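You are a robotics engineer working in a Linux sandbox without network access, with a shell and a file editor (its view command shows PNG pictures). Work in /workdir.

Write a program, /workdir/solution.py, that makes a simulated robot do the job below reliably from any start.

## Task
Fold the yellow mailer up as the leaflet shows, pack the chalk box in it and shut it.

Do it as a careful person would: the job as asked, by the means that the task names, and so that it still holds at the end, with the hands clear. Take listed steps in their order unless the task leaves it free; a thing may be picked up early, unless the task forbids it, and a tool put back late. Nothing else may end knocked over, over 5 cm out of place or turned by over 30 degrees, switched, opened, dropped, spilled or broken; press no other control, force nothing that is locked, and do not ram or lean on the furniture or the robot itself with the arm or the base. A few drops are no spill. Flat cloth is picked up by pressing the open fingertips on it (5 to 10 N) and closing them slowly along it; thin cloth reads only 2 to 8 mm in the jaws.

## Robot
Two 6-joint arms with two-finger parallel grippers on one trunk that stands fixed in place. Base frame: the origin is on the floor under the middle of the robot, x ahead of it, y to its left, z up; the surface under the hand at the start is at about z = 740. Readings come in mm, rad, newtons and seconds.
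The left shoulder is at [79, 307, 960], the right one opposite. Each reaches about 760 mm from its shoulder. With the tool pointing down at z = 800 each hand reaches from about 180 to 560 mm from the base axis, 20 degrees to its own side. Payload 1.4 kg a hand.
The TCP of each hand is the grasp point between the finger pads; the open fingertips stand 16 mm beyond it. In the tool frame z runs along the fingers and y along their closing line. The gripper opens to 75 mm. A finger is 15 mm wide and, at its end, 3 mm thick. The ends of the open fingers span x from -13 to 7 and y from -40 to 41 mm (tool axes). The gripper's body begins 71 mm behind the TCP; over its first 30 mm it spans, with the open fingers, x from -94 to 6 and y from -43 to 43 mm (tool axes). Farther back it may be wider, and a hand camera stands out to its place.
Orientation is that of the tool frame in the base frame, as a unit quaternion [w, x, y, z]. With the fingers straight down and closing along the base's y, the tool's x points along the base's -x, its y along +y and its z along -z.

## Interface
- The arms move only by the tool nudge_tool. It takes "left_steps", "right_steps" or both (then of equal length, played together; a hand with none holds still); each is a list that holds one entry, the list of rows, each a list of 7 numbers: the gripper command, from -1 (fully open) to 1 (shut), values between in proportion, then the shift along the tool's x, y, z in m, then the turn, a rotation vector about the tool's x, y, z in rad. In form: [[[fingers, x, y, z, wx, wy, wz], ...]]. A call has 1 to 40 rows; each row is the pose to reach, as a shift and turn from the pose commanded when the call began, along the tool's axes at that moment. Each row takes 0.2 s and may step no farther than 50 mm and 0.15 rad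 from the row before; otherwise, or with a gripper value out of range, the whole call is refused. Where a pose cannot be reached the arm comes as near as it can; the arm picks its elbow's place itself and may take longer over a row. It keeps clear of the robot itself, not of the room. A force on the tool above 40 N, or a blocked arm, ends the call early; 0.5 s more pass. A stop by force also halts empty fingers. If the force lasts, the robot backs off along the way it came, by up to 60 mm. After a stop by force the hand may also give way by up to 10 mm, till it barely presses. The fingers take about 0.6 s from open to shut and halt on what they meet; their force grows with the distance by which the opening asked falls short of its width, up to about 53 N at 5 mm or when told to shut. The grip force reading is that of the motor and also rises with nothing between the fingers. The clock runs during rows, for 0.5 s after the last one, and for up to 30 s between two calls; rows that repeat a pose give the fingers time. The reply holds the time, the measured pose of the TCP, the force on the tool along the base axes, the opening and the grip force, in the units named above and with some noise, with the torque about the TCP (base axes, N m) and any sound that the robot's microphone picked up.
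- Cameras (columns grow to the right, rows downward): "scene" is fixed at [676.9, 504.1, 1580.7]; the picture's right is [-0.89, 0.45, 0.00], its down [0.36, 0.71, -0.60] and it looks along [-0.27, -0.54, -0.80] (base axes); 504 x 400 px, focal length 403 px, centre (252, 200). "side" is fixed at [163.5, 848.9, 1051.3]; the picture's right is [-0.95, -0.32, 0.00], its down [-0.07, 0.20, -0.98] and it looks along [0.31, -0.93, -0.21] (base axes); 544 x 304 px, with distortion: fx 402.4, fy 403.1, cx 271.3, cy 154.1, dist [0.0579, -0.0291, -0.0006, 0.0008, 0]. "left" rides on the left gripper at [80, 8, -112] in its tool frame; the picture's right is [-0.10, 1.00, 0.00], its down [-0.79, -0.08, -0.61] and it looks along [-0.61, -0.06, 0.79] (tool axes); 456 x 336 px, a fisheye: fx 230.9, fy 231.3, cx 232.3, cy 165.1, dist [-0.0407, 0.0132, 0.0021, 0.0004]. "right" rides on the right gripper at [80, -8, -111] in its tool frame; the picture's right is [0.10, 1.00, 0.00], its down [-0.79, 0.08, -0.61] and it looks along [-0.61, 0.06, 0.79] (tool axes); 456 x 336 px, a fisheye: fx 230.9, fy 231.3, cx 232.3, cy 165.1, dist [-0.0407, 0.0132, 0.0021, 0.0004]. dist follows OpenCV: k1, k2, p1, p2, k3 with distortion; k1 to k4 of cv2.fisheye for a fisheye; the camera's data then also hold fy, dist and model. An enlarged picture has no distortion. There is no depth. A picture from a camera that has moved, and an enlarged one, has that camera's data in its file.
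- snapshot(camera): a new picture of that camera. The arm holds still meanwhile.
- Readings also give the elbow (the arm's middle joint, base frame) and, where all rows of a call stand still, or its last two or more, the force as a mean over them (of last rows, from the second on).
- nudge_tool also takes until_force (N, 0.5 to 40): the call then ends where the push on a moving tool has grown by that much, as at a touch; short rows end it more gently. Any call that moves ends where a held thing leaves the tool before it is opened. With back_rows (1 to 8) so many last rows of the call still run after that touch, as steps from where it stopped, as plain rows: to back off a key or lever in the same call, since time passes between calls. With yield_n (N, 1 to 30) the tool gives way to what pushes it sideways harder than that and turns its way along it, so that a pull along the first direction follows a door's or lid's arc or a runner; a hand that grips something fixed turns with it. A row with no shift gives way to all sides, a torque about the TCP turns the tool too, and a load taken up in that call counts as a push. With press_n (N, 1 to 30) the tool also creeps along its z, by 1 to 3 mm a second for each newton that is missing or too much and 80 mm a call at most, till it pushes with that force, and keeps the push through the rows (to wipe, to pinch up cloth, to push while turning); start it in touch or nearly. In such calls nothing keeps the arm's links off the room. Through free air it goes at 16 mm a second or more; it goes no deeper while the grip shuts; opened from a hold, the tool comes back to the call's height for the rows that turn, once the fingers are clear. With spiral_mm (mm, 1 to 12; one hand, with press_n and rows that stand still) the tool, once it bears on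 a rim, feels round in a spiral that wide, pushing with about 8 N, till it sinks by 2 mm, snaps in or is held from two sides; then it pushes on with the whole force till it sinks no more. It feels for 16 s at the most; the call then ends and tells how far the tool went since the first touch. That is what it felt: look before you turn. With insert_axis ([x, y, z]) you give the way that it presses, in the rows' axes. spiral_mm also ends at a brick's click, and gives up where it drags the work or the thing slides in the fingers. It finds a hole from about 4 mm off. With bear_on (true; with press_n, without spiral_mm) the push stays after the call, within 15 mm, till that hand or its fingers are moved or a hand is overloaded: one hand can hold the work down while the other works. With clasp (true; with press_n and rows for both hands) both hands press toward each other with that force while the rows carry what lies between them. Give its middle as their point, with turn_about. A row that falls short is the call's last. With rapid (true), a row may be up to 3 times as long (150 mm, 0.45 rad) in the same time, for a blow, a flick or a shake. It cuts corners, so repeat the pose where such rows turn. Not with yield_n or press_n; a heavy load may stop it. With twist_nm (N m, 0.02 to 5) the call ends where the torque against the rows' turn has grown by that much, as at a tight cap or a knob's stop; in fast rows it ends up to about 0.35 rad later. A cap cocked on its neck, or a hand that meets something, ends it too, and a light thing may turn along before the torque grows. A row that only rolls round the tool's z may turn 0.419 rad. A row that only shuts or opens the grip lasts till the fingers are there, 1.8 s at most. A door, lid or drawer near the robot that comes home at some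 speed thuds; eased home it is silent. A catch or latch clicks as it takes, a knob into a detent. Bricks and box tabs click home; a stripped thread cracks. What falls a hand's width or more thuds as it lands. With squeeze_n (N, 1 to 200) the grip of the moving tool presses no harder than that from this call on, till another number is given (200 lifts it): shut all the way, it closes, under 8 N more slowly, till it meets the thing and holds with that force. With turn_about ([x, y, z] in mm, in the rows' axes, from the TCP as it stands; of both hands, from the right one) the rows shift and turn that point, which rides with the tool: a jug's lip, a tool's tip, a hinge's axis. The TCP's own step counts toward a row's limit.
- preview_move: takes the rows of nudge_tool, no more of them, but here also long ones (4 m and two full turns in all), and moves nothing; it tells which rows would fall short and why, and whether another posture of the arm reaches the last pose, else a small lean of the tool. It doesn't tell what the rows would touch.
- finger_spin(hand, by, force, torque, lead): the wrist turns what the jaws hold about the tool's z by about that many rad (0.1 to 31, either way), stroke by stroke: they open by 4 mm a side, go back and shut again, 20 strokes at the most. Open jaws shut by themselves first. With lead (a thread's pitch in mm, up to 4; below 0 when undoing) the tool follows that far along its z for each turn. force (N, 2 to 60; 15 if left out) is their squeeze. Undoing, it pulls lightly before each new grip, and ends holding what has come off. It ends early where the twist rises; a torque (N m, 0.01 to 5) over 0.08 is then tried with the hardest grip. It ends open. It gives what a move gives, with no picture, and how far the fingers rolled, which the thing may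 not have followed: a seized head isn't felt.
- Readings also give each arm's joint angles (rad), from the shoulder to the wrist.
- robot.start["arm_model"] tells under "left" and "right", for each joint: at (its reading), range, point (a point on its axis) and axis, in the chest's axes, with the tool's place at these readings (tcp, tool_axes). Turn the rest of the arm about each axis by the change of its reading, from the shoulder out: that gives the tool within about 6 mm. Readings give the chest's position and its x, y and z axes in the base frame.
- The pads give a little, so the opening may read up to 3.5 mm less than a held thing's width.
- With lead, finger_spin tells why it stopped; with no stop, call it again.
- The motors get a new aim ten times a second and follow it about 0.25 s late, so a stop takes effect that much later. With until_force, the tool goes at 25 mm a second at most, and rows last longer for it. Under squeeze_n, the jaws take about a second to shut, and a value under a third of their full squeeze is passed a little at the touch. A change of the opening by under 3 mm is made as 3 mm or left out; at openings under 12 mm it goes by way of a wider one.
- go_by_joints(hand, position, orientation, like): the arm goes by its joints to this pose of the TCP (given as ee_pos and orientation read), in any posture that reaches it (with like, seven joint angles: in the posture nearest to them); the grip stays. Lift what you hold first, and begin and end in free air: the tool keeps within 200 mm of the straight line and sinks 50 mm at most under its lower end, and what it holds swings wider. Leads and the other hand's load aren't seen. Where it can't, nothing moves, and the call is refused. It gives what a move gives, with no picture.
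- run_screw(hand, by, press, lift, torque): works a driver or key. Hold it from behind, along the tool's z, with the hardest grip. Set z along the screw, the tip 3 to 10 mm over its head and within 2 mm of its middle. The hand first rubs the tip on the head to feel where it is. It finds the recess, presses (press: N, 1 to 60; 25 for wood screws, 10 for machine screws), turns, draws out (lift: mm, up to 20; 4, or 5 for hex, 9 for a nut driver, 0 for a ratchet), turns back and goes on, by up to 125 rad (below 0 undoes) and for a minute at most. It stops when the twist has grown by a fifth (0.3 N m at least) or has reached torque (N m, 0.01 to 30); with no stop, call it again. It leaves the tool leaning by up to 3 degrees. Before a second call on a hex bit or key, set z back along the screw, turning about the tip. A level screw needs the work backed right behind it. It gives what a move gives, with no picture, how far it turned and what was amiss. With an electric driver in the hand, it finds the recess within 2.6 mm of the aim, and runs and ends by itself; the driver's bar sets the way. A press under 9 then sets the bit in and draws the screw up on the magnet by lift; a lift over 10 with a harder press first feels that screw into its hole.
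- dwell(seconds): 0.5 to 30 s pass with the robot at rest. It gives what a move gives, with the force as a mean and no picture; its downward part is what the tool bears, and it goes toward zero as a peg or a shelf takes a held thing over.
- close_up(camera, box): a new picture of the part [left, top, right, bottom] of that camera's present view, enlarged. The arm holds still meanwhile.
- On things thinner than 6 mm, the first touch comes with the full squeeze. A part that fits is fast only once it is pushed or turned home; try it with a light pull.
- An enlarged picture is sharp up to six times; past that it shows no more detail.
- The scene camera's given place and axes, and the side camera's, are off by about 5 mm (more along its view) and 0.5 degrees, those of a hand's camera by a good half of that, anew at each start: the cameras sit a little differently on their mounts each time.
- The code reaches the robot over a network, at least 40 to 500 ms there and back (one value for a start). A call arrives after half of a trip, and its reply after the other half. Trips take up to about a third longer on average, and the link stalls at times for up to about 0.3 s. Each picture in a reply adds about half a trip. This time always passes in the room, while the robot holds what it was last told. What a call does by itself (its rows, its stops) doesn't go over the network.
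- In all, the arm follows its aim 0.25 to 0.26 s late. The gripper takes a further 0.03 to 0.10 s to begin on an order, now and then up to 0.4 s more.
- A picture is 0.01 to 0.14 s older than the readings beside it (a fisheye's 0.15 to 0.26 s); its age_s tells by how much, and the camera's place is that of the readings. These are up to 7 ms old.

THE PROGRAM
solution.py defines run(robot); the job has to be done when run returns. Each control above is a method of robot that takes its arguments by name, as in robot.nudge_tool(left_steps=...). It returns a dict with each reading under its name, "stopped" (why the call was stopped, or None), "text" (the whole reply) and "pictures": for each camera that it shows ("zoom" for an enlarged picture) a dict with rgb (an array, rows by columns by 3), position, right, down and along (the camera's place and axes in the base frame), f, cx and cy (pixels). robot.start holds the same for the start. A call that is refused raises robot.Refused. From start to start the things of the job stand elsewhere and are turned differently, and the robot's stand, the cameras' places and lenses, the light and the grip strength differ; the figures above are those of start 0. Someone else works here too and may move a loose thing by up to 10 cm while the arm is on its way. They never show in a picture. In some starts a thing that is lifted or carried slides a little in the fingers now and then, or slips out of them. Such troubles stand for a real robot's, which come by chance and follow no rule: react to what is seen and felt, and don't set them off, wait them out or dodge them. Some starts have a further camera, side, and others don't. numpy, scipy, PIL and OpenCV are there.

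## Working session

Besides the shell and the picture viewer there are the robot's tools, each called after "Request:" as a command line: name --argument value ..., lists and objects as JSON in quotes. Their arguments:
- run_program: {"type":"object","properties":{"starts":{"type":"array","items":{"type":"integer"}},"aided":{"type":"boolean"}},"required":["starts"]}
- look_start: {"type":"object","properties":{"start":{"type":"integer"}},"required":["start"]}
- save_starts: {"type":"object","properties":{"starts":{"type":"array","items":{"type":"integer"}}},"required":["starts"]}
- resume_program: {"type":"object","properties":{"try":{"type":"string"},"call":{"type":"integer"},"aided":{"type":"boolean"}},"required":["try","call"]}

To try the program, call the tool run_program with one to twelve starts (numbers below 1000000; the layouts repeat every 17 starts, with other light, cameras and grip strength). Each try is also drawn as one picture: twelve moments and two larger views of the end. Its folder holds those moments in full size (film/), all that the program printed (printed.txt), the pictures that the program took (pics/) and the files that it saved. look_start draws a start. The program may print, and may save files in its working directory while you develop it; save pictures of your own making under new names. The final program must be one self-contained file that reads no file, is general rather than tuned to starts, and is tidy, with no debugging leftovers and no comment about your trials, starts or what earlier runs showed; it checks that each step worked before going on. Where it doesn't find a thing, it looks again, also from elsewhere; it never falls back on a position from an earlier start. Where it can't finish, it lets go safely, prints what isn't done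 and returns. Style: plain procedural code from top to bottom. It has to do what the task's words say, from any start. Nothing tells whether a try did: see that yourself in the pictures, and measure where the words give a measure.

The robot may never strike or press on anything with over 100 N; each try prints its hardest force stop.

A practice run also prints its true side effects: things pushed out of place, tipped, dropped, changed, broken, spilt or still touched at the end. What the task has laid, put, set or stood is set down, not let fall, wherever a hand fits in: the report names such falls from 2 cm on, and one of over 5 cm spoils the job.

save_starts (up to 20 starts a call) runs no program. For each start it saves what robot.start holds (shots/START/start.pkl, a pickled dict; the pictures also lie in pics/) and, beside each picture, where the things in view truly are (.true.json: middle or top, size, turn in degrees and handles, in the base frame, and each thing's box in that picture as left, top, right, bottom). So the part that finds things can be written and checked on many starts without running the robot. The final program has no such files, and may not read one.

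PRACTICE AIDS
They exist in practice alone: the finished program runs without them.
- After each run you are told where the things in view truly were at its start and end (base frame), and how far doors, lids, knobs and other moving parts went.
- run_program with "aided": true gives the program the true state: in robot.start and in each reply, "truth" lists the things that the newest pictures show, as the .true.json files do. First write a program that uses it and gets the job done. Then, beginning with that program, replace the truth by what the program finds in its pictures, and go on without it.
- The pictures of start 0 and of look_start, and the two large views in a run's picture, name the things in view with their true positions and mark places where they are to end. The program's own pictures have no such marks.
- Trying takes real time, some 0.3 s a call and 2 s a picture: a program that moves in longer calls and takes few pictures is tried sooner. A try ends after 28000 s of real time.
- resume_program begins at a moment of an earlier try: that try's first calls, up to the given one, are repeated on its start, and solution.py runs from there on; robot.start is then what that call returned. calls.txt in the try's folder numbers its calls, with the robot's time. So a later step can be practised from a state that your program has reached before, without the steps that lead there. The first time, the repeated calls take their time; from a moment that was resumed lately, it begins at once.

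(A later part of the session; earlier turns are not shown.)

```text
truly, at the end (base frame, mm): yellow mailer middle [418.0, 12.0, 741.0], turned -90.0 degrees; chalk box middle [420.0, -6.0, 754.0], turned 92.0 degrees; yellow mailer inside top [422.0, 12.0, 742.0], turned -90.0 degrees; tennis ball middle [485.0, 461.0, 773.0], turned 86.0 degrees; yellow mailer left wall top middle [417.0, 106.0, 793.0], turned to 91.0 degrees (shut 90.0, open 0.0); yellow mailer left front ear middle [385.0, 106.0, 766.0], turned to 89.5 degrees (shut 90.0, open 0.0); yellow mailer right wall top middle [418.0, -81.0, 793.0], turned to 91.9 degrees (shut 90.0, open 0.0); yellow mailer left outer wall middle [417.0, 108.0, 767.0], turned to 89.5 degrees (shut 90.0, open 0.0); yellow mailer left lid wing middle [415.0, 99.0, 772.0], turned to 93.1 degrees (shut 90.0, open 0.0); yellow mailer left inner wall middle [417.0, 103.0, 767.0], turned to 88.2 degrees (shut 90.0, open 0.0); yellow mailer right front ear middle [387.0, -82.0, 766.0], turned to 89.5 degrees (shut 90.0, open 0.0); yellow mailer right outer wall middle [418.0, -84.0, 767.0], turned to 89.5 degrees (shut 90.0, open 0.0); yellow mailer right inner wall middle [418.0, -79.0, 767.0], turned to 87.4 degrees (shut 90.0, open 0.0); yellow mailer right lid wing middle [417.0, -74.0, 772.0], turned to 93.2 degrees (shut 90.0, open 0.0); yellow mailer left back ear middle [448.0, 106.0, 765.0], turned to 89.5 degrees (shut 90.0, open 0.0); yellow mailer right back ear middle [449.0, -81.0, 765.0], turned to 89.5 degrees (shut 90.0, open 0.0)
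truly, parts that move: yellow mailer right inner wall turns from 90 (shut) to 0 (open) degrees: 0 at the start, -0.2 to 111.1 on the way, 87.4 at the end; yellow mailer right wall top turns from 90 (shut) to 0 (open) degrees: 0 at the start, -1.1 to 100.3 on the way, 91.9 at the end; yellow mailer right outer wall turns from 90 (shut) to 0 (open) degrees: 0 at the start, -0.2 to 90.5 on the way, 89.5 at the end; yellow mailer right back ear turns from 90 (shut) to 0 (open) degrees: 0 at the start, -25.8 to 150.8 on the way, 89.5 at the end; yellow mailer right front ear turns from 90 (shut) to 0 (open) degrees: -0 at the start, -40.8 to 149.4 on the way, 89.5 at the end; yellow mailer left back ear turns from 90 (shut) to 0 (open) degrees: 0 at the start, -25.8 to 148.5 on the way, 89.5 at the end; yellow mailer left outer wall turns from 90 (shut) to 0 (open) degrees: 0 at the start, -0.2 to 90.5 on the way, 89.5 at the end; yellow mailer left wall top turns from 90 (shut) to 0 (open) degrees: 0 at the start, -1 to 100.6 on the way, 91 at the end
Trying again: the edge of the front panel has not come up
The chalk box is packed and the mailer is shut.

start 315: the program ran to its end; ended at 1401 s after 566 calls; force stops 0; side effects: none; picture: runs/072_start315/film.png
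truly, at the start (base frame, mm): yellow mailer middle [311.0, 85.0, 741.0], turned -86.0 degrees; chalk box middle [305.0, -177.0, 752.0], turned -25.0 degrees; yellow mailer inside top [315.0, 85.0, 742.0], turned -86.0 degrees; yellow mailer left outer wall middle [302.0, 206.0, 741.0], turned to 0.0 degrees (shut 90.0, open 0.0); yellow mailer right inner wall middle [325.0, -93.0, 741.0], turned to 0.0 degrees (shut 90.0, open 0.0); yellow mailer left back ear middle [382.0, 209.0, 741.0], turned to 0.0 degrees (shut 90.0, open 0.0); yellow mailer left wall top middle [299.0, 235.0, 741.0], turned to 0.0 degrees (shut 90.0, open 0.0); yellow mailer right wall top middle [323.0, -65.0, 741.0], turned to 0.0 degrees (shut 90.0, open 0.0); yellow mailer left inner wall middle [297.0, 262.0, 741.0], turned to 0.0 degrees (shut 90.0, open 0.0); yellow mailer right outer wall middle [321.0, -37.0, 741.0], turned to 0.0 degrees (shut 90.0, open 0.0); yellow mailer right front ear middle [240.0, -39.0, 741.0], turned to -0.0 degrees (shut 90.0, open 0.0); yellow mailer left front ear middle [222.0, 196.0, 741.0], turned to -0.0 degrees (shut 90.0, open 0.0); yellow mailer back wall middle [393.0, 91.0, 741.0], turned to -0.0 degrees (shut 90.0, open 0.0); yellow mailer left lid wing middle [467.0, 204.0, 741.0], turned to 0.0 degrees (shut 90.0, open 0.0); yellow mailer right back ear middle [400.0, -26.0, 741.0], turned to 0.0 degrees (shut 90.0, open 0.0); yellow mailer front wall middle [230.0, 79.0, 741.0], turned to 0.0 degrees (shut 90.0, open 0.0)
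truly, at the end (base frame, mm): yellow mailer middle [393.0, 11.0, 741.0], turned -89.0 degrees; chalk box middle [395.0, -9.0, 754.0], turned 90.0 degrees; yellow mailer inside top [397.0, 11.0, 742.0], turned -89.0 degrees; tennis ball middle [475.0, 411.0, 773.0], turned 74.0 degrees; yellow mailer left wall top middle [391.0, 105.0, 793.0], turned to 88.8 degrees (shut 90.0, open 0.0); yellow mailer left front ear middle [360.0, 104.0, 766.0], turned to 89.5 degrees (shut 90.0, open 0.0); yellow mailer right wall top middle [394.0, -83.0, 793.0], turned to 89.3 degrees (shut 90.0, open 0.0); yellow mailer left outer wall middle [391.0, 107.0, 767.0], turned to 89.5 degrees (shut 90.0, open 0.0); yellow mailer left inner wall middle [392.0, 102.0, 768.0], turned to 90.4 degrees (shut 90.0, open 0.0); yellow mailer left lid wing middle [390.0, 97.0, 772.0], turned to 94.7 degrees (shut 90.0, open 0.0); yellow mailer right front ear middle [362.0, -83.0, 766.0], turned to 89.5 degrees (shut 90.0, open 0.0); yellow mailer right outer wall middle [394.0, -85.0, 767.0], turned to 89.5 degrees (shut 90.0, open 0.0); yellow mailer left back ear middle [422.0, 105.0, 765.0], turned to 89.5 degrees (shut 90.0, open 0.0); yellow mailer right inner wall middle [394.0, -80.0, 768.0], turned to 89.9 degrees (shut 90.0, open 0.0); yellow mailer right lid wing middle [393.0, -75.0, 772.0], turned to 93.7 degrees (shut 90.0, open 0.0); yellow mailer right back ear middle [425.0, -82.0, 765.0], turned to 89.5 degrees (shut 90.0, open 0.0)
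truly, parts that move: yellow mailer left outer wall turns from 90 (shut) to 0 (open) degrees: 0 at the start, -0.2 to 90.6 on the way, 89.5 at the end; yellow mailer right inner wall turns from 90 (shut) to 0 (open) degrees: 0 at the start, -0.2 to 106.3 on the way, 89.9 at the end; yellow mailer left back ear turns from 90 (shut) to 0 (open) degrees: 0 at the start, -23.1 to 146.8 on the way, 89.5 at the end; yellow mailer left wall top turns from 90 (shut) to 0 (open) degrees: 0 at the start, -1.1 to 103.2 on the way, 88.8 at the end; yellow mailer right wall top turns from 90 (shut) to 0 (open) degrees: 0 at the start, -1.2 to 96.4 on the way, 89.3 at the end; yellow mailer left inner wall turns from 90 (shut) to 0 (open) degrees: 0 at the start, -0.4 to 105.9 on the way, 90.4 at the end; yellow mailer right outer wall turns from 90 (shut) to 0 (open) degrees: 0 at the start, -0.2 to 90.5 on the way, 89.5 at the end; yellow mailer right front ear turns from 90 (shut) to 0 (open) degrees: -0 at the start, -37.3 to 151.2 on the way, 89.5 at the end
The chalk box is packed and the mailer is shut.

start 318: the program ran to its end; ended at 1359 s after 573 calls; force stops 0; side effects: none; picture: runs/072_start318/film.png
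truly, at the start (base frame, mm): yellow mailer middle [325.0, 185.0, 741.0], turned -55.0 degrees; chalk box middle [387.0, -152.0, 752.0], turned 139.0 degrees; yellow mailer inside top [328.0, 187.0, 742.0], turned -55.0 degrees; yellow mailer left back ear middle [323.0, 327.0, 741.0], turned to 0.0 degrees (shut 90.0, open 0.0); yellow mailer left outer wall middle [255.0, 285.0, 741.0], turned to 0.0 degrees (shut 90.0, open 0.0); yellow mailer left wall top middle [238.0, 308.0, 741.0], turned to 0.0 degrees (shut 90.0, open 0.0); yellow mailer right front ear middle [327.0, 42.0, 741.0], turned to -0.0 degrees (shut 90.0, open 0.0); yellow mailer left inner wall middle [222.0, 330.0, 741.0], turned to 0.0 degrees (shut 90.0, open 0.0); yellow mailer back wall middle [392.0, 232.0, 741.0], turned to -0.0 degrees (shut 90.0, open 0.0); yellow mailer left lid wing middle [398.0, 367.0, 741.0], turned to 0.0 degrees (shut 90.0, open 0.0); yellow mailer left front ear middle [191.0, 235.0, 741.0], turned to -0.0 degrees (shut 90.0, open 0.0); yellow mailer lid middle [458.0, 278.0, 741.0], turned to -0.0 degrees (shut 90.0, open 0.0); yellow mailer front wall middle [258.0, 138.0, 741.0], turned to 0.0 degrees (shut 90.0, open 0.0); yellow mailer right outer wall middle [395.0, 85.0, 741.0], turned to 0.0 degrees (shut 90.0, open 0.0); yellow mailer right wall top middle [411.0, 62.0, 741.0], turned to 0.0 degrees (shut 90.0, open 0.0); yellow mailer right inner wall middle [427.0, 39.0, 741.0], turned to 0.0 degrees (shut 90.0, open 0.0)
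truly, at the end (base frame, mm): yellow mailer middle [400.0, 5.0, 741.0], turned -90.0 degrees; chalk box middle [402.0, -12.0, 754.0], turned -89.0 degrees; yellow mailer inside top [404.0, 5.0, 742.0], turned -90.0 degrees; yellow mailer left wall top middle [399.0, 99.0, 793.0], turned to 91.0 degrees (shut 90.0, open 0.0); tennis ball middle [462.0, 499.0, 773.0], turned 105.0 degrees; yellow mailer left front ear middle [367.0, 98.0, 766.0], turned to 89.5 degrees (shut 90.0, open 0.0); yellow mailer right wall top middle [400.0, -89.0, 793.0], turned to 88.5 degrees (shut 90.0, open 0.0); yellow mailer left outer wall middle [399.0, 101.0, 767.0], turned to 89.5 degrees (shut 90.0, open 0.0); yellow mailer right front ear middle [368.0, -89.0, 766.0], turned to 89.5 degrees (shut 90.0, open 0.0); yellow mailer left inner wall middle [399.0, 96.0, 767.0], turned to 88.2 degrees (shut 90.0, open 0.0); yellow mailer left lid wing middle [398.0, 89.0, 772.0], turned to 100.7 degrees (shut 90.0, open 0.0); yellow mailer right outer wall middle [400.0, -91.0, 767.0], turned to 89.5 degrees (shut 90.0, open 0.0); yellow mailer right inner wall middle [400.0, -86.0, 768.0], turned to 90.8 degrees (shut 90.0, open 0.0); yellow mailer left back ear middle [430.0, 99.0, 765.0], turned to 89.5 degrees (shut 90.0, open 0.0); yellow mailer right lid wing middle [399.0, -79.0, 772.0], turned to 100.6 degrees (shut 90.0, open 0.0); yellow mailer right back ear middle [431.0, -89.0, 765.0], turned to 89.5 degrees (shut 90.0, open 0.0)
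truly, parts that move: yellow mailer left back ear turns from 90 (shut) to 0 (open) degrees: 0 at the start, -25 to 150.4 on the way, 89.5 at the end; yellow mailer left outer wall turns from 90 (shut) to 0 (open) degrees: 0 at the start, -0.2 to 90.5 on the way, 89.5 at the end; yellow mailer left wall top turns from 90 (shut) to 0 (open) degrees: 0 at the start, -1.5 to 100.6 on the way, 91 at the end; yellow mailer right front ear turns from 90 (shut) to 0 (open) degrees: -0 at the start, -44.1 to 150.5 on the way, 89.5 at the end; yellow mailer left inner wall turns from 90 (shut) to 0 (open) degrees: 0 at the start, -0.8 to 105.7 on the way, 88.2 at the end; yellow mailer back wall turns from 90 (shut) to 0 (open) degrees: -0 at the start, -0.2 to 150.7 on the way, 91.3 at the end; yellow mailer left lid wing turns from 90 (shut) to 0 (open) degrees: 0 at the start, 0 to 172 on the way, 100.7 at the end; yellow mailer left front ear turns from 90 (shut) to 0 (open) degrees: -0 at the start, -44.1 to 148.1 on the way, 89.5 at the end
The chalk box is packed and the mailer is shut.

start 309: the program ran to its end; ended at 1387 s after 582 calls; force stops 0; side effects: none; picture: runs/072_start309/film.png
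truly, at the start (base frame, mm): yellow mailer middle [247.0, 77.0, 741.0], turned -91.0 degrees; chalk box middle [404.0, -200.0, 752.0], turned 35.0 degrees; yellow mailer inside top [251.0, 77.0, 742.0], turned -91.0 degrees; yellow mailer right inner wall middle [243.0, -101.0, 741.0], turned to 0.0 degrees (shut 90.0, open 0.0); yellow mailer right back ear middle [325.0, -43.0, 741.0], turned to 0.0 degrees (shut 90.0, open 0.0); yellow mailer right wall top middle [244.0, -74.0, 741.0], turned to 0.0 degrees (shut 90.0, open 0.0); yellow mailer right outer wall middle [244.0, -45.0, 741.0], turned to 0.0 degrees (shut 90.0, open 0.0); yellow mailer left back ear middle [331.0, 192.0, 741.0], turned to 0.0 degrees (shut 90.0, open 0.0); yellow mailer back wall middle [329.0, 75.0, 741.0], turned to -0.0 degrees (shut 90.0, open 0.0); yellow mailer right lid wing middle [410.0, -34.0, 741.0], turned to 0.0 degrees (shut 90.0, open 0.0); yellow mailer left outer wall middle [251.0, 199.0, 741.0], turned to 0.0 degrees (shut 90.0, open 0.0); yellow mailer left wall top middle [251.0, 227.0, 741.0], turned to 0.0 degrees (shut 90.0, open 0.0); yellow mailer left lid wing middle [415.0, 179.0, 741.0], turned to 0.0 degrees (shut 90.0, open 0.0); yellow mailer lid middle [410.0, 73.0, 741.0], turned to -0.0 degrees (shut 90.0, open 0.0); yellow mailer left inner wall middle [252.0, 255.0, 741.0], turned to 0.0 degrees (shut 90.0, open 0.0); yellow mailer right front ear middle [164.0, -39.0, 741.0], turned to -0.0 degrees (shut 90.0, open 0.0)
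truly, at the end (base frame, mm): yellow mailer middle [409.0, 1.0, 741.0], turned -91.0 degrees; chalk box middle [410.0, -17.0, 754.0], turned 89.0 degrees; yellow mailer inside top [413.0, 1.0, 742.0], turned -91.0 degrees; tennis ball middle [486.0, 395.0, 773.0], turned 95.0 degrees; yellow mailer left wall top middle [409.0, 95.0, 793.0], turned to 90.9 degrees (shut 90.0, open 0.0); yellow mailer right wall top middle [408.0, -93.0, 793.0], turned to 89.4 degrees (shut 90.0, open 0.0); yellow mailer left front ear middle [378.0, 95.0, 766.0], turned to 89.5 degrees (shut 90.0, open 0.0); yellow mailer left outer wall middle [409.0, 97.0, 767.0], turned to 89.5 degrees (shut 90.0, open 0.0); yellow mailer right front ear middle [376.0, -92.0, 766.0], turned to 89.5 degrees (shut 90.0, open 0.0); yellow mailer left lid wing middle [408.0, 88.0, 772.0], turned to 92.3 degrees (shut 90.0, open 0.0); yellow mailer left inner wall middle [409.0, 92.0, 767.0], turned to 88.3 degrees (shut 90.0, open 0.0); yellow mailer right outer wall middle [408.0, -95.0, 767.0], turned to 89.5 degrees (shut 90.0, open 0.0); yellow mailer right inner wall middle [408.0, -90.0, 768.0], turned to 89.9 degrees (shut 90.0, open 0.0); yellow mailer right lid wing middle [406.0, -86.0, 772.0], turned to 92.2 degrees (shut 90.0, open 0.0); yellow mailer left back ear middle [440.0, 94.0, 765.0], turned to 89.5 degrees (shut 90.0, open 0.0); yellow mailer right back ear middle [439.0, -93.0, 765.0], turned to 89.5 degrees (shut 90.0, open 0.0)
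truly, parts that move: yellow mailer right inner wall turns from 90 (shut) to 0 (open) degrees: 0 at the start, -0.6 to 109.7 on the way, 89.9 at the end; yellow mailer right back ear turns from 90 (shut) to 0 (open) degrees: 0 at the start, -24.8 to 148.7 on the way, 89.5 at the end; yellow mailer right wall top turns from 90 (shut) to 0 (open) degrees: 0 at the start, -1.7 to 100.3 on the way, 89.4 at the end; yellow mailer right outer wall turns from 90 (shut) to 0 (open) degrees: 0 at the start, -0.2 to 90.5 on the way, 89.5 at the end; yellow mailer left back ear turns from 90 (shut) to 0 (open) degrees: 0 at the start, -24.8 to 148.8 on the way, 89.5 at the end; yellow mailer back wall turns from 90 (shut) to 0 (open) degrees: -0 at the start, -0.2 to 150.5 on the way, 91.3 at the end; yellow mailer right lid wing turns from 90 (shut) to 0 (open) degrees: 0 at the start, 0 to 172 on the way, 92.2 at the end; yellow mailer left outer wall turns from 90 (shut) to 0 (open) degrees: 0 at the start, -0.2 to 90.5 on the way, 89.5 at the end
Trying again: the edge of the right inner panel has not come up
The chalk box is packed and the mailer is shut.

start 312: the program ran to its end; ended at 1512 s after 582 calls; force stops 0; side effects: none; picture: runs/072_start312/film.png
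truly, at the start (base frame, mm): yellow mailer middle [389.0, 146.0, 741.0], turned -66.0 degrees; chalk box middle [444.0, -188.0, 752.0], turned 1.0 degrees; yellow mailer inside top [393.0, 148.0, 742.0], turned -66.0 degrees; yellow mailer front wall middle [315.0, 113.0, 741.0], turned to 0.0 degrees (shut 90.0, open 0.0); yellow mailer left front ear middle [268.0, 221.0, 741.0], turned to -0.0 degrees (shut 90.0, open 0.0); yellow mailer left outer wall middle [340.0, 257.0, 741.0], turned to 0.0 degrees (shut 90.0, open 0.0); yellow mailer left wall top middle [328.0, 283.0, 741.0], turned to 0.0 degrees (shut 90.0, open 0.0); yellow mailer left inner wall middle [317.0, 309.0, 741.0], turned to 0.0 degrees (shut 90.0, open 0.0); yellow mailer right front ear middle [364.0, 6.0, 741.0], turned to -0.0 degrees (shut 90.0, open 0.0); yellow mailer back wall middle [464.0, 179.0, 741.0], turned to -0.0 degrees (shut 90.0, open 0.0); yellow mailer left back ear middle [415.0, 286.0, 741.0], turned to 0.0 degrees (shut 90.0, open 0.0); yellow mailer right outer wall middle [439.0, 34.0, 741.0], turned to 0.0 degrees (shut 90.0, open 0.0); yellow mailer right wall top middle [451.0, 9.0, 741.0], turned to 0.0 degrees (shut 90.0, open 0.0); yellow mailer right back ear middle [511.0, 71.0, 741.0], turned to 0.0 degrees (shut 90.0, open 0.0); yellow mailer right inner wall middle [462.0, -17.0, 741.0], turned to 0.0 degrees (shut 90.0, open 0.0); yellow mailer lid middle [538.0, 212.0, 741.0], turned to -0.0 degrees (shut 90.0, open 0.0)
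truly, at the end (base frame, mm): yellow mailer middle [402.0, 7.0, 741.0], turned -90.0 degrees; chalk box middle [404.0, -11.0, 754.0], turned 89.0 degrees; yellow mailer inside top [406.0, 7.0, 742.0], turned -90.0 degrees; yellow mailer left wall top middle [402.0, 100.0, 793.0], turned to 90.9 degrees (shut 90.0, open 0.0); yellow mailer right wall top middle [403.0, -87.0, 793.0], turned to 91.9 degrees (shut 90.0, open 0.0); yellow mailer left front ear middle [370.0, 100.0, 766.0], turned to 89.5 degrees (shut 90.0, open 0.0); yellow mailer right front ear middle [371.0, -87.0, 766.0], turned to 89.5 degrees (shut 90.0, open 0.0); yellow mailer left outer wall middle [402.0, 103.0, 767.0], turned to 89.5 degrees (shut 90.0, open 0.0); yellow mailer right outer wall middle [403.0, -89.0, 767.0], turned to 89.5 degrees (shut 90.0, open 0.0); yellow mailer left inner wall middle [402.0, 98.0, 767.0], turned to 88.3 degrees (shut 90.0, open 0.0); yellow mailer left lid wing middle [401.0, 93.0, 772.0], turned to 93.6 degrees (shut 90.0, open 0.0); yellow mailer right inner wall middle [403.0, -84.0, 767.0], turned to 87.3 degrees (shut 90.0, open 0.0); yellow mailer right lid wing middle [401.0, -80.0, 772.0], turned to 93.3 degrees (shut 90.0, open 0.0); yellow mailer left back ear middle [433.0, 100.0, 765.0], turned to 89.5 degrees (shut 90.0, open 0.0); tennis ball middle [559.0, 420.0, 773.0], turned 122.0 degrees; yellow mailer right back ear middle [434.0, -87.0, 765.0], turned to 89.5 degrees (shut 90.0, open 0.0)
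truly, parts that move: yellow mailer front wall turns from 90 (shut) to 0 (open) degrees: 0 at the start, -0.1 to 157.8 on the way, 89 at the end; yellow mailer left front ear turns from 90 (shut) to 0 (open) degrees: -0 at the start, -62.1 to 149.2 on the way, 89.5 at the end; yellow mailer left outer wall turns from 90 (shut) to 0 (open) degrees: 0 at the start, -0.2 to 90.7 on the way, 89.5 at the end; yellow mailer left wall top turns from 90 (shut) to 0 (open) degrees: 0 at the start, -0.8 to 102.1 on the way, 90.9 at the end; yellow mailer left inner wall turns from 90 (shut) to 0 (open) degrees: 0 at the start, -0.5 to 105.8 on the way, 88.3 at the end; yellow mailer right front ear turns from 90 (shut) to 0 (open) degrees: -0 at the start, -62.1 to 150.3 on the way, 89.5 at the end; yellow mailer back wall turns from 90 (shut) to 0 (open) degrees: -0 at the start, -0.2 to 150.4 on the way, 91.4 at the end; yellow mailer left back ear turns from 90 (shut) to 0 (open) degrees: 0 at the start, -24.4 to 148.1 on the way, 89.5 at the end
The chalk box is packed and the mailer is shut.

start 313: the program ran to its end; ended at 1430 s after 615 calls; force stops 1, the hardest at 40 N; side effects: none; picture: runs/072_start313/film.png
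truly, at the start (base frame, mm): yellow mailer middle [344.0, 147.0, 741.0], turned -75.0 degrees; chalk box middle [578.0, -76.0, 752.0], turned -13.0 degrees; yellow mailer inside top [347.0, 148.0, 742.0], turned -75.0 degrees; yellow mailer left wall top middle [305.0, 292.0, 741.0], turned to 0.0 degrees (shut 90.0, open 0.0); yellow mailer left outer wall middle [312.0, 265.0, 741.0], turned to 0.0 degrees (shut 90.0, open 0.0); yellow mailer left inner wall middle [298.0, 319.0, 741.0], turned to 0.0 degrees (shut 90.0, open 0.0); yellow mailer left back ear middle [391.0, 282.0, 741.0], turned to 0.0 degrees (shut 90.0, open 0.0); yellow mailer left front ear middle [235.0, 240.0, 741.0], turned to -0.0 degrees (shut 90.0, open 0.0); yellow mailer left lid wing middle [475.0, 293.0, 741.0], turned to 0.0 degrees (shut 90.0, open 0.0); yellow mailer back wall middle [423.0, 168.0, 741.0], turned to -0.0 degrees (shut 90.0, open 0.0); yellow mailer front wall middle [265.0, 126.0, 741.0], turned to 0.0 degrees (shut 90.0, open 0.0); yellow mailer lid middle [501.0, 189.0, 741.0], turned to -0.0 degrees (shut 90.0, open 0.0); yellow mailer tuck flap middle [576.0, 209.0, 741.0], turned to -0.0 degrees (shut 90.0, open 0.0); yellow mailer right back ear middle [452.0, 54.0, 741.0], turned to 0.0 degrees (shut 90.0, open 0.0); yellow mailer right outer wall middle [375.0, 29.0, 741.0], turned to 0.0 degrees (shut 90.0, open 0.0); yellow mailer right lid wing middle [531.0, 86.0, 741.0], turned to 0.0 degrees (shut 90.0, open 0.0)
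truly, at the end (base frame, mm): yellow mailer middle [384.0, 11.0, 741.0], turned -88.0 degrees; chalk box middle [386.0, -4.0, 754.0], turned 91.0 degrees; yellow mailer inside top [388.0, 11.0, 742.0], turned -88.0 degrees; yellow mailer left wall top middle [382.0, 105.0, 793.0], turned to 88.3 degrees (shut 90.0, open 0.0); yellow mailer left front ear middle [350.0, 104.0, 766.0], turned to 89.5 degrees (shut 90.0, open 0.0); yellow mailer left outer wall middle [382.0, 107.0, 767.0], turned to 89.5 degrees (shut 90.0, open 0.0); yellow mailer right wall top middle [387.0, -82.0, 793.0], turned to 88.6 degrees (shut 90.0, open 0.0); yellow mailer left inner wall middle [382.0, 102.0, 768.0], turned to 90.9 degrees (shut 90.0, open 0.0); yellow mailer left lid wing middle [381.0, 95.0, 772.0], turned to 100.5 degrees (shut 90.0, open 0.0); yellow mailer right front ear middle [355.0, -83.0, 766.0], turned to 89.5 degrees (shut 90.0, open 0.0); yellow mailer left back ear middle [413.0, 106.0, 765.0], turned to 89.5 degrees (shut 90.0, open 0.0); yellow mailer right outer wall middle [387.0, -85.0, 767.0], turned to 89.5 degrees (shut 90.0, open 0.0); yellow mailer right inner wall middle [387.0, -79.0, 768.0], turned to 90.6 degrees (shut 90.0, open 0.0); yellow mailer right lid wing middle [385.0, -73.0, 772.0], turned to 100.4 degrees (shut 90.0, open 0.0); yellow mailer right back ear middle [418.0, -81.0, 765.0], turned to 89.5 degrees (shut 90.0, open 0.0); yellow mailer lid middle [384.0, 11.0, 791.0], turned to 90.8 degrees (shut 90.0, open 0.0)
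truly, parts that move: yellow mailer left wall top turns from 90 (shut) to 0 (open) degrees: 0 at the start, -1.3 to 101.5 on the way, 88.3 at the end; yellow mailer left outer wall turns from 90 (shut) to 0 (open) degrees: 0 at the start, -0.2 to 90.5 on the way, 89.5 at the end; yellow mailer left inner wall turns from 90 (shut) to 0 (open) degrees: 0 at the start, 0 to 109.4 on the way, 90.9 at the end; yellow mailer left back ear turns from 90 (shut) to 0 (open) degrees: 0 at the start, -23.1 to 145.3 on the way, 89.5 at the end; yellow mailer left front ear turns from 90 (shut) to 0 (open) degrees: -0 at the start, -72.9 to 152.8 on the way, 89.5 at the end; yellow mailer left lid wing turns from 90 (shut) to 0 (open) degrees: 0 at the start, 0 to 172.1 on the way, 100.5 at the end; yellow mailer back wall turns from 90 (shut) to 0 (open) degrees: -0 at the start, -0.2 to 149.8 on the way, 91.4 at the end; yellow mailer front wall turns from 90 (shut) to 0 (open) degrees: 0 at the start, 0 to 161.3 on the way, 89.1 at the end
Trying again: the arm was stopped: stopped in row 13 (right hand): the arm was blocked (hand on somethin
Trying again: the arm was stopped: stopped in row 3 (left hand): the force on the tool passed its limit 
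The chalk box is packed and the mailer is shut.

start 316: the program ran to its end; ended at 1436 s after 608 calls; force stops 1, the hardest at 40 N; side effects: none; picture: runs/072_start316/film.png
truly, at the start (base frame, mm): yellow mailer middle [362.0, 154.0, 741.0], turned -51.0 degrees; chalk box middle [484.0, -80.0, 752.0], turned -121.0 degrees; yellow mailer inside top [365.0, 157.0, 742.0], turned -51.0 degrees; yellow mailer left outer wall middle [285.0, 249.0, 741.0], turned to 0.0 degrees (shut 90.0, open 0.0); yellow mailer left wall top middle [267.0, 271.0, 741.0], turned to 0.0 degrees (shut 90.0, open 0.0); yellow mailer left inner wall middle [250.0, 292.0, 741.0], turned to 0.0 degrees (shut 90.0, open 0.0); yellow mailer left back ear middle [350.0, 296.0, 741.0], turned to 0.0 degrees (shut 90.0, open 0.0); yellow mailer left front ear middle [225.0, 195.0, 741.0], turned to -0.0 degrees (shut 90.0, open 0.0); yellow mailer back wall middle [426.0, 206.0, 741.0], turned to -0.0 degrees (shut 90.0, open 0.0); yellow mailer left lid wing middle [423.0, 341.0, 741.0], turned to 0.0 degrees (shut 90.0, open 0.0); yellow mailer front wall middle [299.0, 103.0, 741.0], turned to 0.0 degrees (shut 90.0, open 0.0); yellow mailer lid middle [488.0, 257.0, 741.0], turned to -0.0 degrees (shut 90.0, open 0.0); yellow mailer right outer wall middle [439.0, 60.0, 741.0], turned to 0.0 degrees (shut 90.0, open 0.0); yellow mailer right back ear middle [499.0, 114.0, 741.0], turned to 0.0 degrees (shut 90.0, open 0.0); tennis ball middle [487.0, 478.0, 773.0], turned 55.0 degrees; yellow mailer tuck flap middle [549.0, 306.0, 741.0], turned to -0.0 degrees (shut 90.0, open 0.0)
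truly, at the end (base frame, mm): yellow mailer middle [427.0, 1.0, 741.0], turned -92.0 degrees; chalk box middle [429.0, -16.0, 754.0], turned -91.0 degrees; yellow mailer inside top [431.0, 1.0, 742.0], turned -92.0 degrees; tennis ball middle [487.0, 478.0, 773.0], turned 55.0 degrees; yellow mailer left wall top middle [430.0, 94.0, 793.0], turned to 90.5 degrees (shut 90.0, open 0.0); yellow mailer left front ear middle [398.0, 95.0, 766.0], turned to 89.5 degrees (shut 90.0, open 0.0); yellow mailer right wall top middle [424.0, -93.0, 793.0], turned to 90.4 degrees (shut 90.0, open 0.0); yellow mailer left outer wall middle [430.0, 97.0, 767.0], turned to 89.5 degrees (shut 90.0, open 0.0); yellow mailer right front ear middle [392.0, -92.0, 766.0], turned to 89.5 degrees (shut 90.0, open 0.0); yellow mailer left lid wing middle [428.0, 87.0, 772.0], turned to 92.2 degrees (shut 90.0, open 0.0); yellow mailer left inner wall middle [430.0, 92.0, 767.0], turned to 88.7 degrees (shut 90.0, open 0.0); yellow mailer right outer wall middle [424.0, -95.0, 767.0], turned to 89.5 degrees (shut 90.0, open 0.0); yellow mailer right inner wall middle [424.0, -90.0, 767.0], turned to 88.8 degrees (shut 90.0, open 0.0); yellow mailer right lid wing middle [423.0, -86.0, 772.0], turned to 92.5 degrees (shut 90.0, open 0.0); yellow mailer left back ear middle [461.0, 93.0, 765.0], turned to 89.5 degrees (shut 90.0, open 0.0); yellow mailer right back ear middle [455.0, -94.0, 765.0], turned to 89.5 degrees (shut 90.0, open 0.0)
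truly, parts that move: yellow mailer left outer wall turns from 90 (shut) to 0 (open) degrees: 0 at the start, -0.2 to 90.5 on the way, 89.5 at the end; yellow mailer left wall top turns from 90 (shut) to 0 (open) degrees: 0 at the start, 0 to 100.8 on the way, 90.5 at the end; yellow mailer left inner wall turns from 90 (shut) to 0 (open) degrees: 0 at the start, -1.1 to 95.9 on the way, 88.7 at the end; yellow mailer left back ear turns from 90 (shut) to 0 (open) degrees: 0 at the start, -17.6 to 149.1 on the way, 89.5 at the end; yellow mailer left front ear turns from 90 (shut) to 0 (open) degrees: -0 at the start, -32 to 148.1 on the way, 89.5 at the end; yellow mailer back wall turns from 90 (shut) to 0 (open) degrees: -0 at the start, -0.2 to 148 on the way, 91.4 at the end; yellow mailer left lid wing turns from 90 (shut) to 0 (open) degrees: 0 at the start, 0 to 172 on the way, 92.2 at the end; yellow mailer front wall turns from 90 (shut) to 0 (open) degrees: 0 at the start, -0.8 to 150.6 on the way, 89 at the end
Trying again: the edge of the front panel has not come up
Trying again: the arm was stopped: stopped in row 1 (left hand): the force on the tool passed its limit 
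Trying again: the arm was stopped: stopped in row 16 (left hand): the arm was blocked; the commanded pos
The chalk box is packed and the mailer is shut.

start 317: the program ran to its end; ended at 1381 s after 557 calls; force stops 0; side effects: none; picture: runs/072_start317/film.png
truly, at the start (base frame, mm): yellow mailer middle [333.0, 106.0, 741.0], turned -121.0 degrees; chalk box middle [355.0, -111.0, 752.0], turned 172.0 degrees; yellow mailer inside top [336.0, 104.0, 742.0], turned -121.0 degrees; yellow mailer left front ear middle [324.0, 248.0, 741.0], turned to -0.0 degrees (shut 90.0, open 0.0); yellow mailer left wall top middle [410.0, 235.0, 741.0], turned to 0.0 degrees (shut 90.0, open 0.0); yellow mailer left outer wall middle [395.0, 210.0, 741.0], turned to -0.0 degrees (shut 90.0, open 0.0); yellow mailer left inner wall middle [424.0, 259.0, 741.0], turned to 0.0 degrees (shut 90.0, open 0.0); yellow mailer left back ear middle [462.0, 166.0, 741.0], turned to 0.0 degrees (shut 90.0, open 0.0); yellow mailer front wall middle [262.0, 148.0, 741.0], turned to 0.0 degrees (shut 90.0, open 0.0); yellow mailer right inner wall middle [241.0, -47.0, 741.0], turned to 0.0 degrees (shut 90.0, open 0.0); yellow mailer right wall top middle [256.0, -23.0, 741.0], turned to 0.0 degrees (shut 90.0, open 0.0); yellow mailer right outer wall middle [270.0, 1.0, 741.0], turned to 0.0 degrees (shut 90.0, open 0.0); yellow mailer right back ear middle [341.0, -37.0, 741.0], turned to 0.0 degrees (shut 90.0, open 0.0); yellow mailer back wall middle [403.0, 64.0, 741.0], turned to -0.0 degrees (shut 90.0, open 0.0); yellow mailer right front ear middle [203.0, 46.0, 741.0], turned to -0.0 degrees (shut 90.0, open 0.0); yellow mailer right lid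 wing middle [420.0, -71.0, 741.0], turned to 0.0 degrees (shut 90.0, open 0.0)
truly, at the end (base frame, mm): yellow mailer middle [409.0, 12.0, 741.0], turned -88.0 degrees; chalk box middle [413.0, -5.0, 754.0], turned -89.0 degrees; yellow mailer inside top [413.0, 12.0, 742.0], turned -88.0 degrees; yellow mailer left wall top middle [406.0, 106.0, 793.0], turned to 95.5 degrees (shut 90.0, open 0.0); yellow mailer left front ear middle [374.0, 104.0, 766.0], turned to 89.5 degrees (shut 90.0, open 0.0); yellow mailer left outer wall middle [406.0, 108.0, 767.0], turned to 89.5 degrees (shut 90.0, open 0.0); yellow mailer left lid wing middle [404.0, 99.0, 772.0], turned to 92.0 degrees (shut 90.0, open 0.0); yellow mailer left inner wall middle [406.0, 103.0, 767.0], turned to 83.7 degrees (shut 90.0, open 0.0); yellow mailer right wall top middle [412.0, -82.0, 793.0], turned to 93.7 degrees (shut 90.0, open 0.0); tennis ball middle [541.0, 442.0, 773.0], turned 96.0 degrees; yellow mailer right front ear middle [380.0, -83.0, 766.0], turned to 89.5 degrees (shut 90.0, open 0.0); yellow mailer left back ear middle [437.0, 107.0, 765.0], turned to 89.5 degrees (shut 90.0, open 0.0); yellow mailer right outer wall middle [413.0, -84.0, 767.0], turned to 89.5 degrees (shut 90.0, open 0.0); yellow mailer right lid wing middle [411.0, -75.0, 772.0], turned to 92.0 degrees (shut 90.0, open 0.0); yellow mailer right inner wall middle [412.0, -79.0, 767.0], turned to 85.5 degrees (shut 90.0, open 0.0); yellow mailer right back ear middle [443.0, -80.0, 765.0], turned to 89.5 degrees (shut 90.0, open 0.0)
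truly, parts that move: yellow mailer left front ear turns from 90 (shut) to 0 (open) degrees: -0 at the start, -28.8 to 151.6 on the way, 89.5 at the end; yellow mailer left wall top turns from 90 (shut) to 0 (open) degrees: 0 at the start, -1 to 103 on the way, 95.5 at the end; yellow mailer left outer wall turns from 90 (shut) to 0 (open) degrees: -0 at the start, -0.2 to 90.6 on the way, 89.5 at the end; yellow mailer left inner wall turns from 90 (shut) to 0 (open) degrees: 0 at the start, 0 to 111.1 on the way, 83.7 at the end; yellow mailer left back ear turns from 90 (shut) to 0 (open) degrees: 0 at the start, -13.5 to 149.6 on the way, 89.5 at the end; yellow mailer front wall turns from 90 (shut) to 0 (open) degrees: 0 at the start, 0 to 149.7 on the way, 89 at the end; yellow mailer right inner wall turns from 90 (shut) to 0 (open) degrees: 0 at the start, -0.9 to 109.3 on the way, 85.5 at the end; yellow mailer right wall top turns from 90 (shut) to 0 (open) degrees: 0 at the start, -0.7 to 100.8 on the way, 93.7 at the end
The chalk box is packed and the mailer is shut.

start 307: the program ran to its end; ended at 1365 s after 573 calls; force stops 0; side effects: none; picture: runs/072_start307/film.png
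truly, at the start (base frame, mm): yellow mailer middle [265.0, 226.0, 741.0], turned -117.0 degrees; chalk box middle [259.0, -53.0, 752.0], turned 126.0 degrees; yellow mailer inside top [269.0, 224.0, 742.0], turned -117.0 degrees; yellow mailer right back ear middle [283.0, 84.0, 741.0], turned to 0.0 degrees (shut 90.0, open 0.0); yellow mailer right wall top middle [196.0, 92.0, 741.0], turned to 0.0 degrees (shut 90.0, open 0.0); yellow mailer right inner wall middle [184.0, 67.0, 741.0], turned to 0.0 degrees (shut 90.0, open 0.0); yellow mailer right outer wall middle [209.0, 117.0, 741.0], turned to 0.0 degrees (shut 90.0, open 0.0); yellow mailer right lid wing middle [363.0, 55.0, 741.0], turned to 0.0 degrees (shut 90.0, open 0.0); yellow mailer back wall middle [338.0, 188.0, 741.0], turned to -0.0 degrees (shut 90.0, open 0.0); yellow mailer right front ear middle [140.0, 158.0, 741.0], turned to -0.0 degrees (shut 90.0, open 0.0); yellow mailer lid middle [410.0, 151.0, 741.0], turned to -0.0 degrees (shut 90.0, open 0.0); yellow mailer left front ear middle [247.0, 367.0, 741.0], turned to -0.0 degrees (shut 90.0, open 0.0); yellow mailer left outer wall middle [321.0, 334.0, 741.0], turned to 0.0 degrees (shut 90.0, open 0.0); yellow mailer left wall top middle [334.0, 359.0, 741.0], turned to 0.0 degrees (shut 90.0, open 0.0); yellow mailer left inner wall middle [347.0, 384.0, 741.0], turned to 0.0 degrees (shut 90.0, open 0.0); yellow mailer front wall middle [192.0, 263.0, 741.0], turned to 0.0 degrees (shut 90.0, open 0.0)
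truly, at the end (base frame, mm): yellow mailer middle [409.0, -6.0, 741.0], turned -90.0 degrees; chalk box middle [411.0, -21.0, 754.0], turned 89.0 degrees; yellow mailer inside top [413.0, -6.0, 742.0], turned -90.0 degrees; yellow mailer left wall top middle [409.0, 88.0, 793.0], turned to 90.4 degrees (shut 90.0, open 0.0); yellow mailer right wall top middle [409.0, -100.0, 793.0], turned to 93.2 degrees (shut 90.0, open 0.0); yellow mailer left front ear middle [377.0, 87.0, 766.0], turned to 89.5 degrees (shut 90.0, open 0.0); yellow mailer left outer wall middle [409.0, 90.0, 767.0], turned to 89.5 degrees (shut 90.0, open 0.0); yellow mailer left lid wing middle [407.0, 81.0, 772.0], turned to 92.2 degrees (shut 90.0, open 0.0); yellow mailer left inner wall middle [409.0, 85.0, 767.0], turned to 88.8 degrees (shut 90.0, open 0.0); yellow mailer right outer wall middle [409.0, -102.0, 767.0], turned to 89.5 degrees (shut 90.0, open 0.0); yellow mailer right lid wing middle [407.0, -93.0, 772.0], turned to 92.1 degrees (shut 90.0, open 0.0); yellow mailer right inner wall middle [409.0, -97.0, 767.0], turned to 86.1 degrees (shut 90.0, open 0.0); yellow mailer left back ear middle [440.0, 87.0, 765.0], turned to 89.5 degrees (shut 90.0, open 0.0); tennis ball middle [499.0, 516.0, 773.0], turned 91.0 degrees; yellow mailer right back ear middle [440.0, -100.0, 765.0], turned to 89.5 degrees (shut 90.0, open 0.0); yellow mailer lid middle [409.0, -6.0, 791.0], turned to 90.7 degrees (shut 90.0, open 0.0)
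truly, parts that move: yellow mailer right back ear turns from 90 (shut) to 0 (open) degrees: 0 at the start, -17 to 150.5 on the way, 89.5 at the end; yellow mailer right wall top turns from 90 (shut) to 0 (open) degrees: 0 at the start, -0.4 to 100.7 on the way, 93.2 at the end; yellow mailer right inner wall turns from 90 (shut) to 0 (open) degrees: 0 at the start, -1 to 107.8 on the way, 86.1 at the end; yellow mailer right outer wall turns from 90 (shut) to 0 (open) degrees: 0 at the start, -0.2 to 90.5 on the way, 89.5 at the end; yellow mailer right lid wing turns from 90 (shut) to 0 (open) degrees: 0 at the start, 0 to 172.1 on the way, 92.1 at the end; yellow mailer back wall turns from 90 (shut) to 0 (open) degrees: -0 at the start, -0.2 to 148 on the way, 91.4 at the end; yellow mailer right front ear turns from 90 (shut) to 0 (open) degrees: -0 at the start, -34.2 to 150 on the way, 89.5 at the end; yellow mailer lid turns from 90 (shut) to 0 (open) degrees: -0 at the start, -7.1 to 90.7 on the way, 90.7 at the end
The chalk box is packed and the mailer is shut.

start 320: the program ran to its end; ended at 1690 s after 644 calls; force stops 1, the hardest at 40 N; side effects: none; picture: runs/072_start320/film.png
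truly, at the start (base frame, mm): yellow mailer middle [439.0, 271.0, 741.0], turned -111.0 degrees; chalk box middle [644.0, -101.0, 752.0], turned 151.0 degrees; yellow mailer inside top [443.0, 270.0, 742.0], turned -111.0 degrees; yellow mailer right front ear middle [323.0, 189.0, 741.0], turned to -0.0 degrees (shut 90.0, open 0.0); yellow mailer front wall middle [363.0, 300.0, 741.0], turned to 0.0 degrees (shut 90.0, open 0.0); yellow mailer right outer wall middle [396.0, 157.0, 741.0], turned to 0.0 degrees (shut 90.0, open 0.0); yellow mailer right wall top middle [386.0, 130.0, 741.0], turned to 0.0 degrees (shut 90.0, open 0.0); yellow mailer right inner wall middle [377.0, 104.0, 741.0], turned to 0.0 degrees (shut 90.0, open 0.0); yellow mailer left front ear middle [405.0, 410.0, 741.0], turned to -0.0 degrees (shut 90.0, open 0.0); yellow mailer right back ear middle [473.0, 133.0, 741.0], turned to 0.0 degrees (shut 90.0, open 0.0); yellow mailer back wall middle [516.0, 242.0, 741.0], turned to -0.0 degrees (shut 90.0, open 0.0); yellow mailer left outer wall middle [482.0, 385.0, 741.0], turned to 0.0 degrees (shut 90.0, open 0.0); yellow mailer left wall top middle [492.0, 412.0, 741.0], turned to 0.0 degrees (shut 90.0, open 0.0); yellow mailer left back ear middle [556.0, 353.0, 741.0], turned to 0.0 degrees (shut 90.0, open 0.0); yellow mailer left inner wall middle [502.0, 438.0, 741.0], turned to 0.0 degrees (shut 90.0, open 0.0); yellow mailer right lid wing middle [556.0, 113.0, 741.0], turned to 0.0 degrees (shut 90.0, open 0.0)
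truly, at the end (base frame, mm): yellow mailer middle [415.0, 10.0, 741.0], turned -93.0 degrees; chalk box middle [415.0, -4.0, 754.0], turned -94.0 degrees; yellow mailer inside top [419.0, 10.0, 742.0], turned -93.0 degrees; yellow mailer left wall top middle [419.0, 104.0, 793.0], turned to 88.8 degrees (shut 90.0, open 0.0); yellow mailer left front ear middle [387.0, 105.0, 766.0], turned to 89.5 degrees (shut 90.0, open 0.0); yellow mailer right wall top middle [411.0, -83.0, 793.0], turned to 89.4 degrees (shut 90.0, open 0.0); yellow mailer left outer wall middle [419.0, 106.0, 767.0], turned to 89.5 degrees (shut 90.0, open 0.0); yellow mailer left inner wall middle [419.0, 101.0, 768.0], turned to 90.4 degrees (shut 90.0, open 0.0); yellow mailer left lid wing middle [418.0, 97.0, 772.0], turned to 93.8 degrees (shut 90.0, open 0.0); yellow mailer right front ear middle [379.0, -82.0, 766.0], turned to 89.5 degrees (shut 90.0, open 0.0); yellow mailer right outer wall middle [411.0, -86.0, 767.0], turned to 89.5 degrees (shut 90.0, open 0.0); yellow mailer right inner wall middle [411.0, -80.0, 768.0], turned to 89.8 degrees (shut 90.0, open 0.0); yellow mailer right lid wing middle [410.0, -76.0, 772.0], turned to 94.1 degrees (shut 90.0, open 0.0); yellow mailer left back ear middle [450.0, 103.0, 765.0], turned to 89.5 degrees (shut 90.0, open 0.0); yellow mailer right back ear middle [442.0, -85.0, 765.0], turned to 89.5 degrees (shut 90.0, open 0.0); yellow mailer front wall middle [359.0, 13.0, 767.0], turned to 89.2 degrees (shut 90.0, open 0.0)
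truly, parts that move: yellow mailer right front ear turns from 90 (shut) to 0 (open) degrees: -0 at the start, -28.5 to 151.1 on the way, 89.5 at the end; yellow mailer front wall turns from 90 (shut) to 0 (open) degrees: 0 at the start, -0.1 to 149.8 on the way, 89.2 at the end; yellow mailer right outer wall turns from 90 (shut) to 0 (open) degrees: 0 at the start, -0.2 to 90.5 on the way, 89.5 at the end; yellow mailer right wall top turns from 90 (shut) to 0 (open) degrees: 0 at the start, -1.5 to 100.3 on the way, 89.4 at the end; yellow mailer right inner wall turns from 90 (shut) to 0 (open) degrees: 0 at the start, -0.4 to 105.9 on the way, 89.8 at the end; yellow mailer left front ear turns from 90 (shut) to 0 (open) degrees: -0 at the start, -28.5 to 144.9 on the way, 89.5 at the end; yellow mailer right back ear turns from 90 (shut) to 0 (open) degrees: 0 at the start, -28.2 to 149.3 on the way, 89.5 at the end; yellow mailer back wall turns from 90 (shut) to 0 (open) degrees: -0 at the start, -0.2 to 152.7 on the way, 91.3 at the end
Trying again: the edge of the left inner panel has not come up
Trying again: the arm was stopped: stopped in row 2 (left hand): the force on the tool passed its limit 
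The chalk box is packed and the mailer is shut.
```

```bash
cd /workdir; cat > seq.py <<'E'
import sys
for d in sys.argv[1:]:
    L=[l.split() for l in open(d+'/calls.txt')]
    out='';t0=0
    for n,t,_,c in L:
        t=float(t)
        k={'snapshot':'s','nudge_tool':'n','close_up':f'Z{n} ','go_by_joints':f'[J{n}]','dwell':f'\n<{n}:dw{t-t0:.0f}>'}.get(c,c)
        out+=k;t0=t
    print('==',d);print(out)
E
mv seq.py calls_seq.py; python calls_seq.py runs/072_start321; ls runs/072_start321/pics/*.png | sed 's/.*\///;s/.png//' | tail -60 | tr '\n' ' '
```

```text
== runs/072_start321
ssnssnssnssnssnssnssnssnZ25 nsnsnnnnnnsZ37 nsnsnnnnnnnnnnnnnnssZ58 nssnssnssnssnssnssnssnnnnnnnnnnnn
<92:dw4>nnnnn[J98][J99]ssZ102 nnnnnnnnnnn
<114:dw4>nnnnn[J120][J121]ssZ124 nssZ128 nnnnnnssZ137 nssZ141 nnnnnnssZ150 nssZ154 nnnnnnssZ163 nnnnnnnnnnn
<175:dw4>nnnnssZ182 nssZ186 nnnnnnnnnnn
<198:dw4>nnnnssZ205 nssZ209 nnnnnnnsZ218 nnnssZ224 nnnnnnsZ232 nnnssZ238 nnnnnnsZ246 nnnssZ252 nnnnnnsZ260 nnnssZ266 nnnnnnnsZ275 nnnssZ281 nnnnnnnsZ290 nnnssZ296 nnnnnnnsZ305 nnnssZ311 n
167_zoom 170_left 171_right 172_zoom 180_left 181_right 182_zoom 185_left 186_right 187_zoom 195_left 196_right 197_zoom 215_left 216_right 217_zoom 220_left 221_right 222_zoom 240_left 241_right 242_zoom 245_left 246_right 247_zoom 256_right 257_zoom 261_left 262_right 263_zoom 271_right 272_zoom 276_left 277_right 278_zoom 286_right 287_zoom 291_left 292_right 293_zoom 301_right 302_zoom 306_left 307_right 308_zoom 317_right 318_zoom 322_left 323_right 324_zoom 333_right 334_zoom 338_left 339_right 340_zoom 349_right 350_zoom 354_left 355_right 356_zoom 
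```

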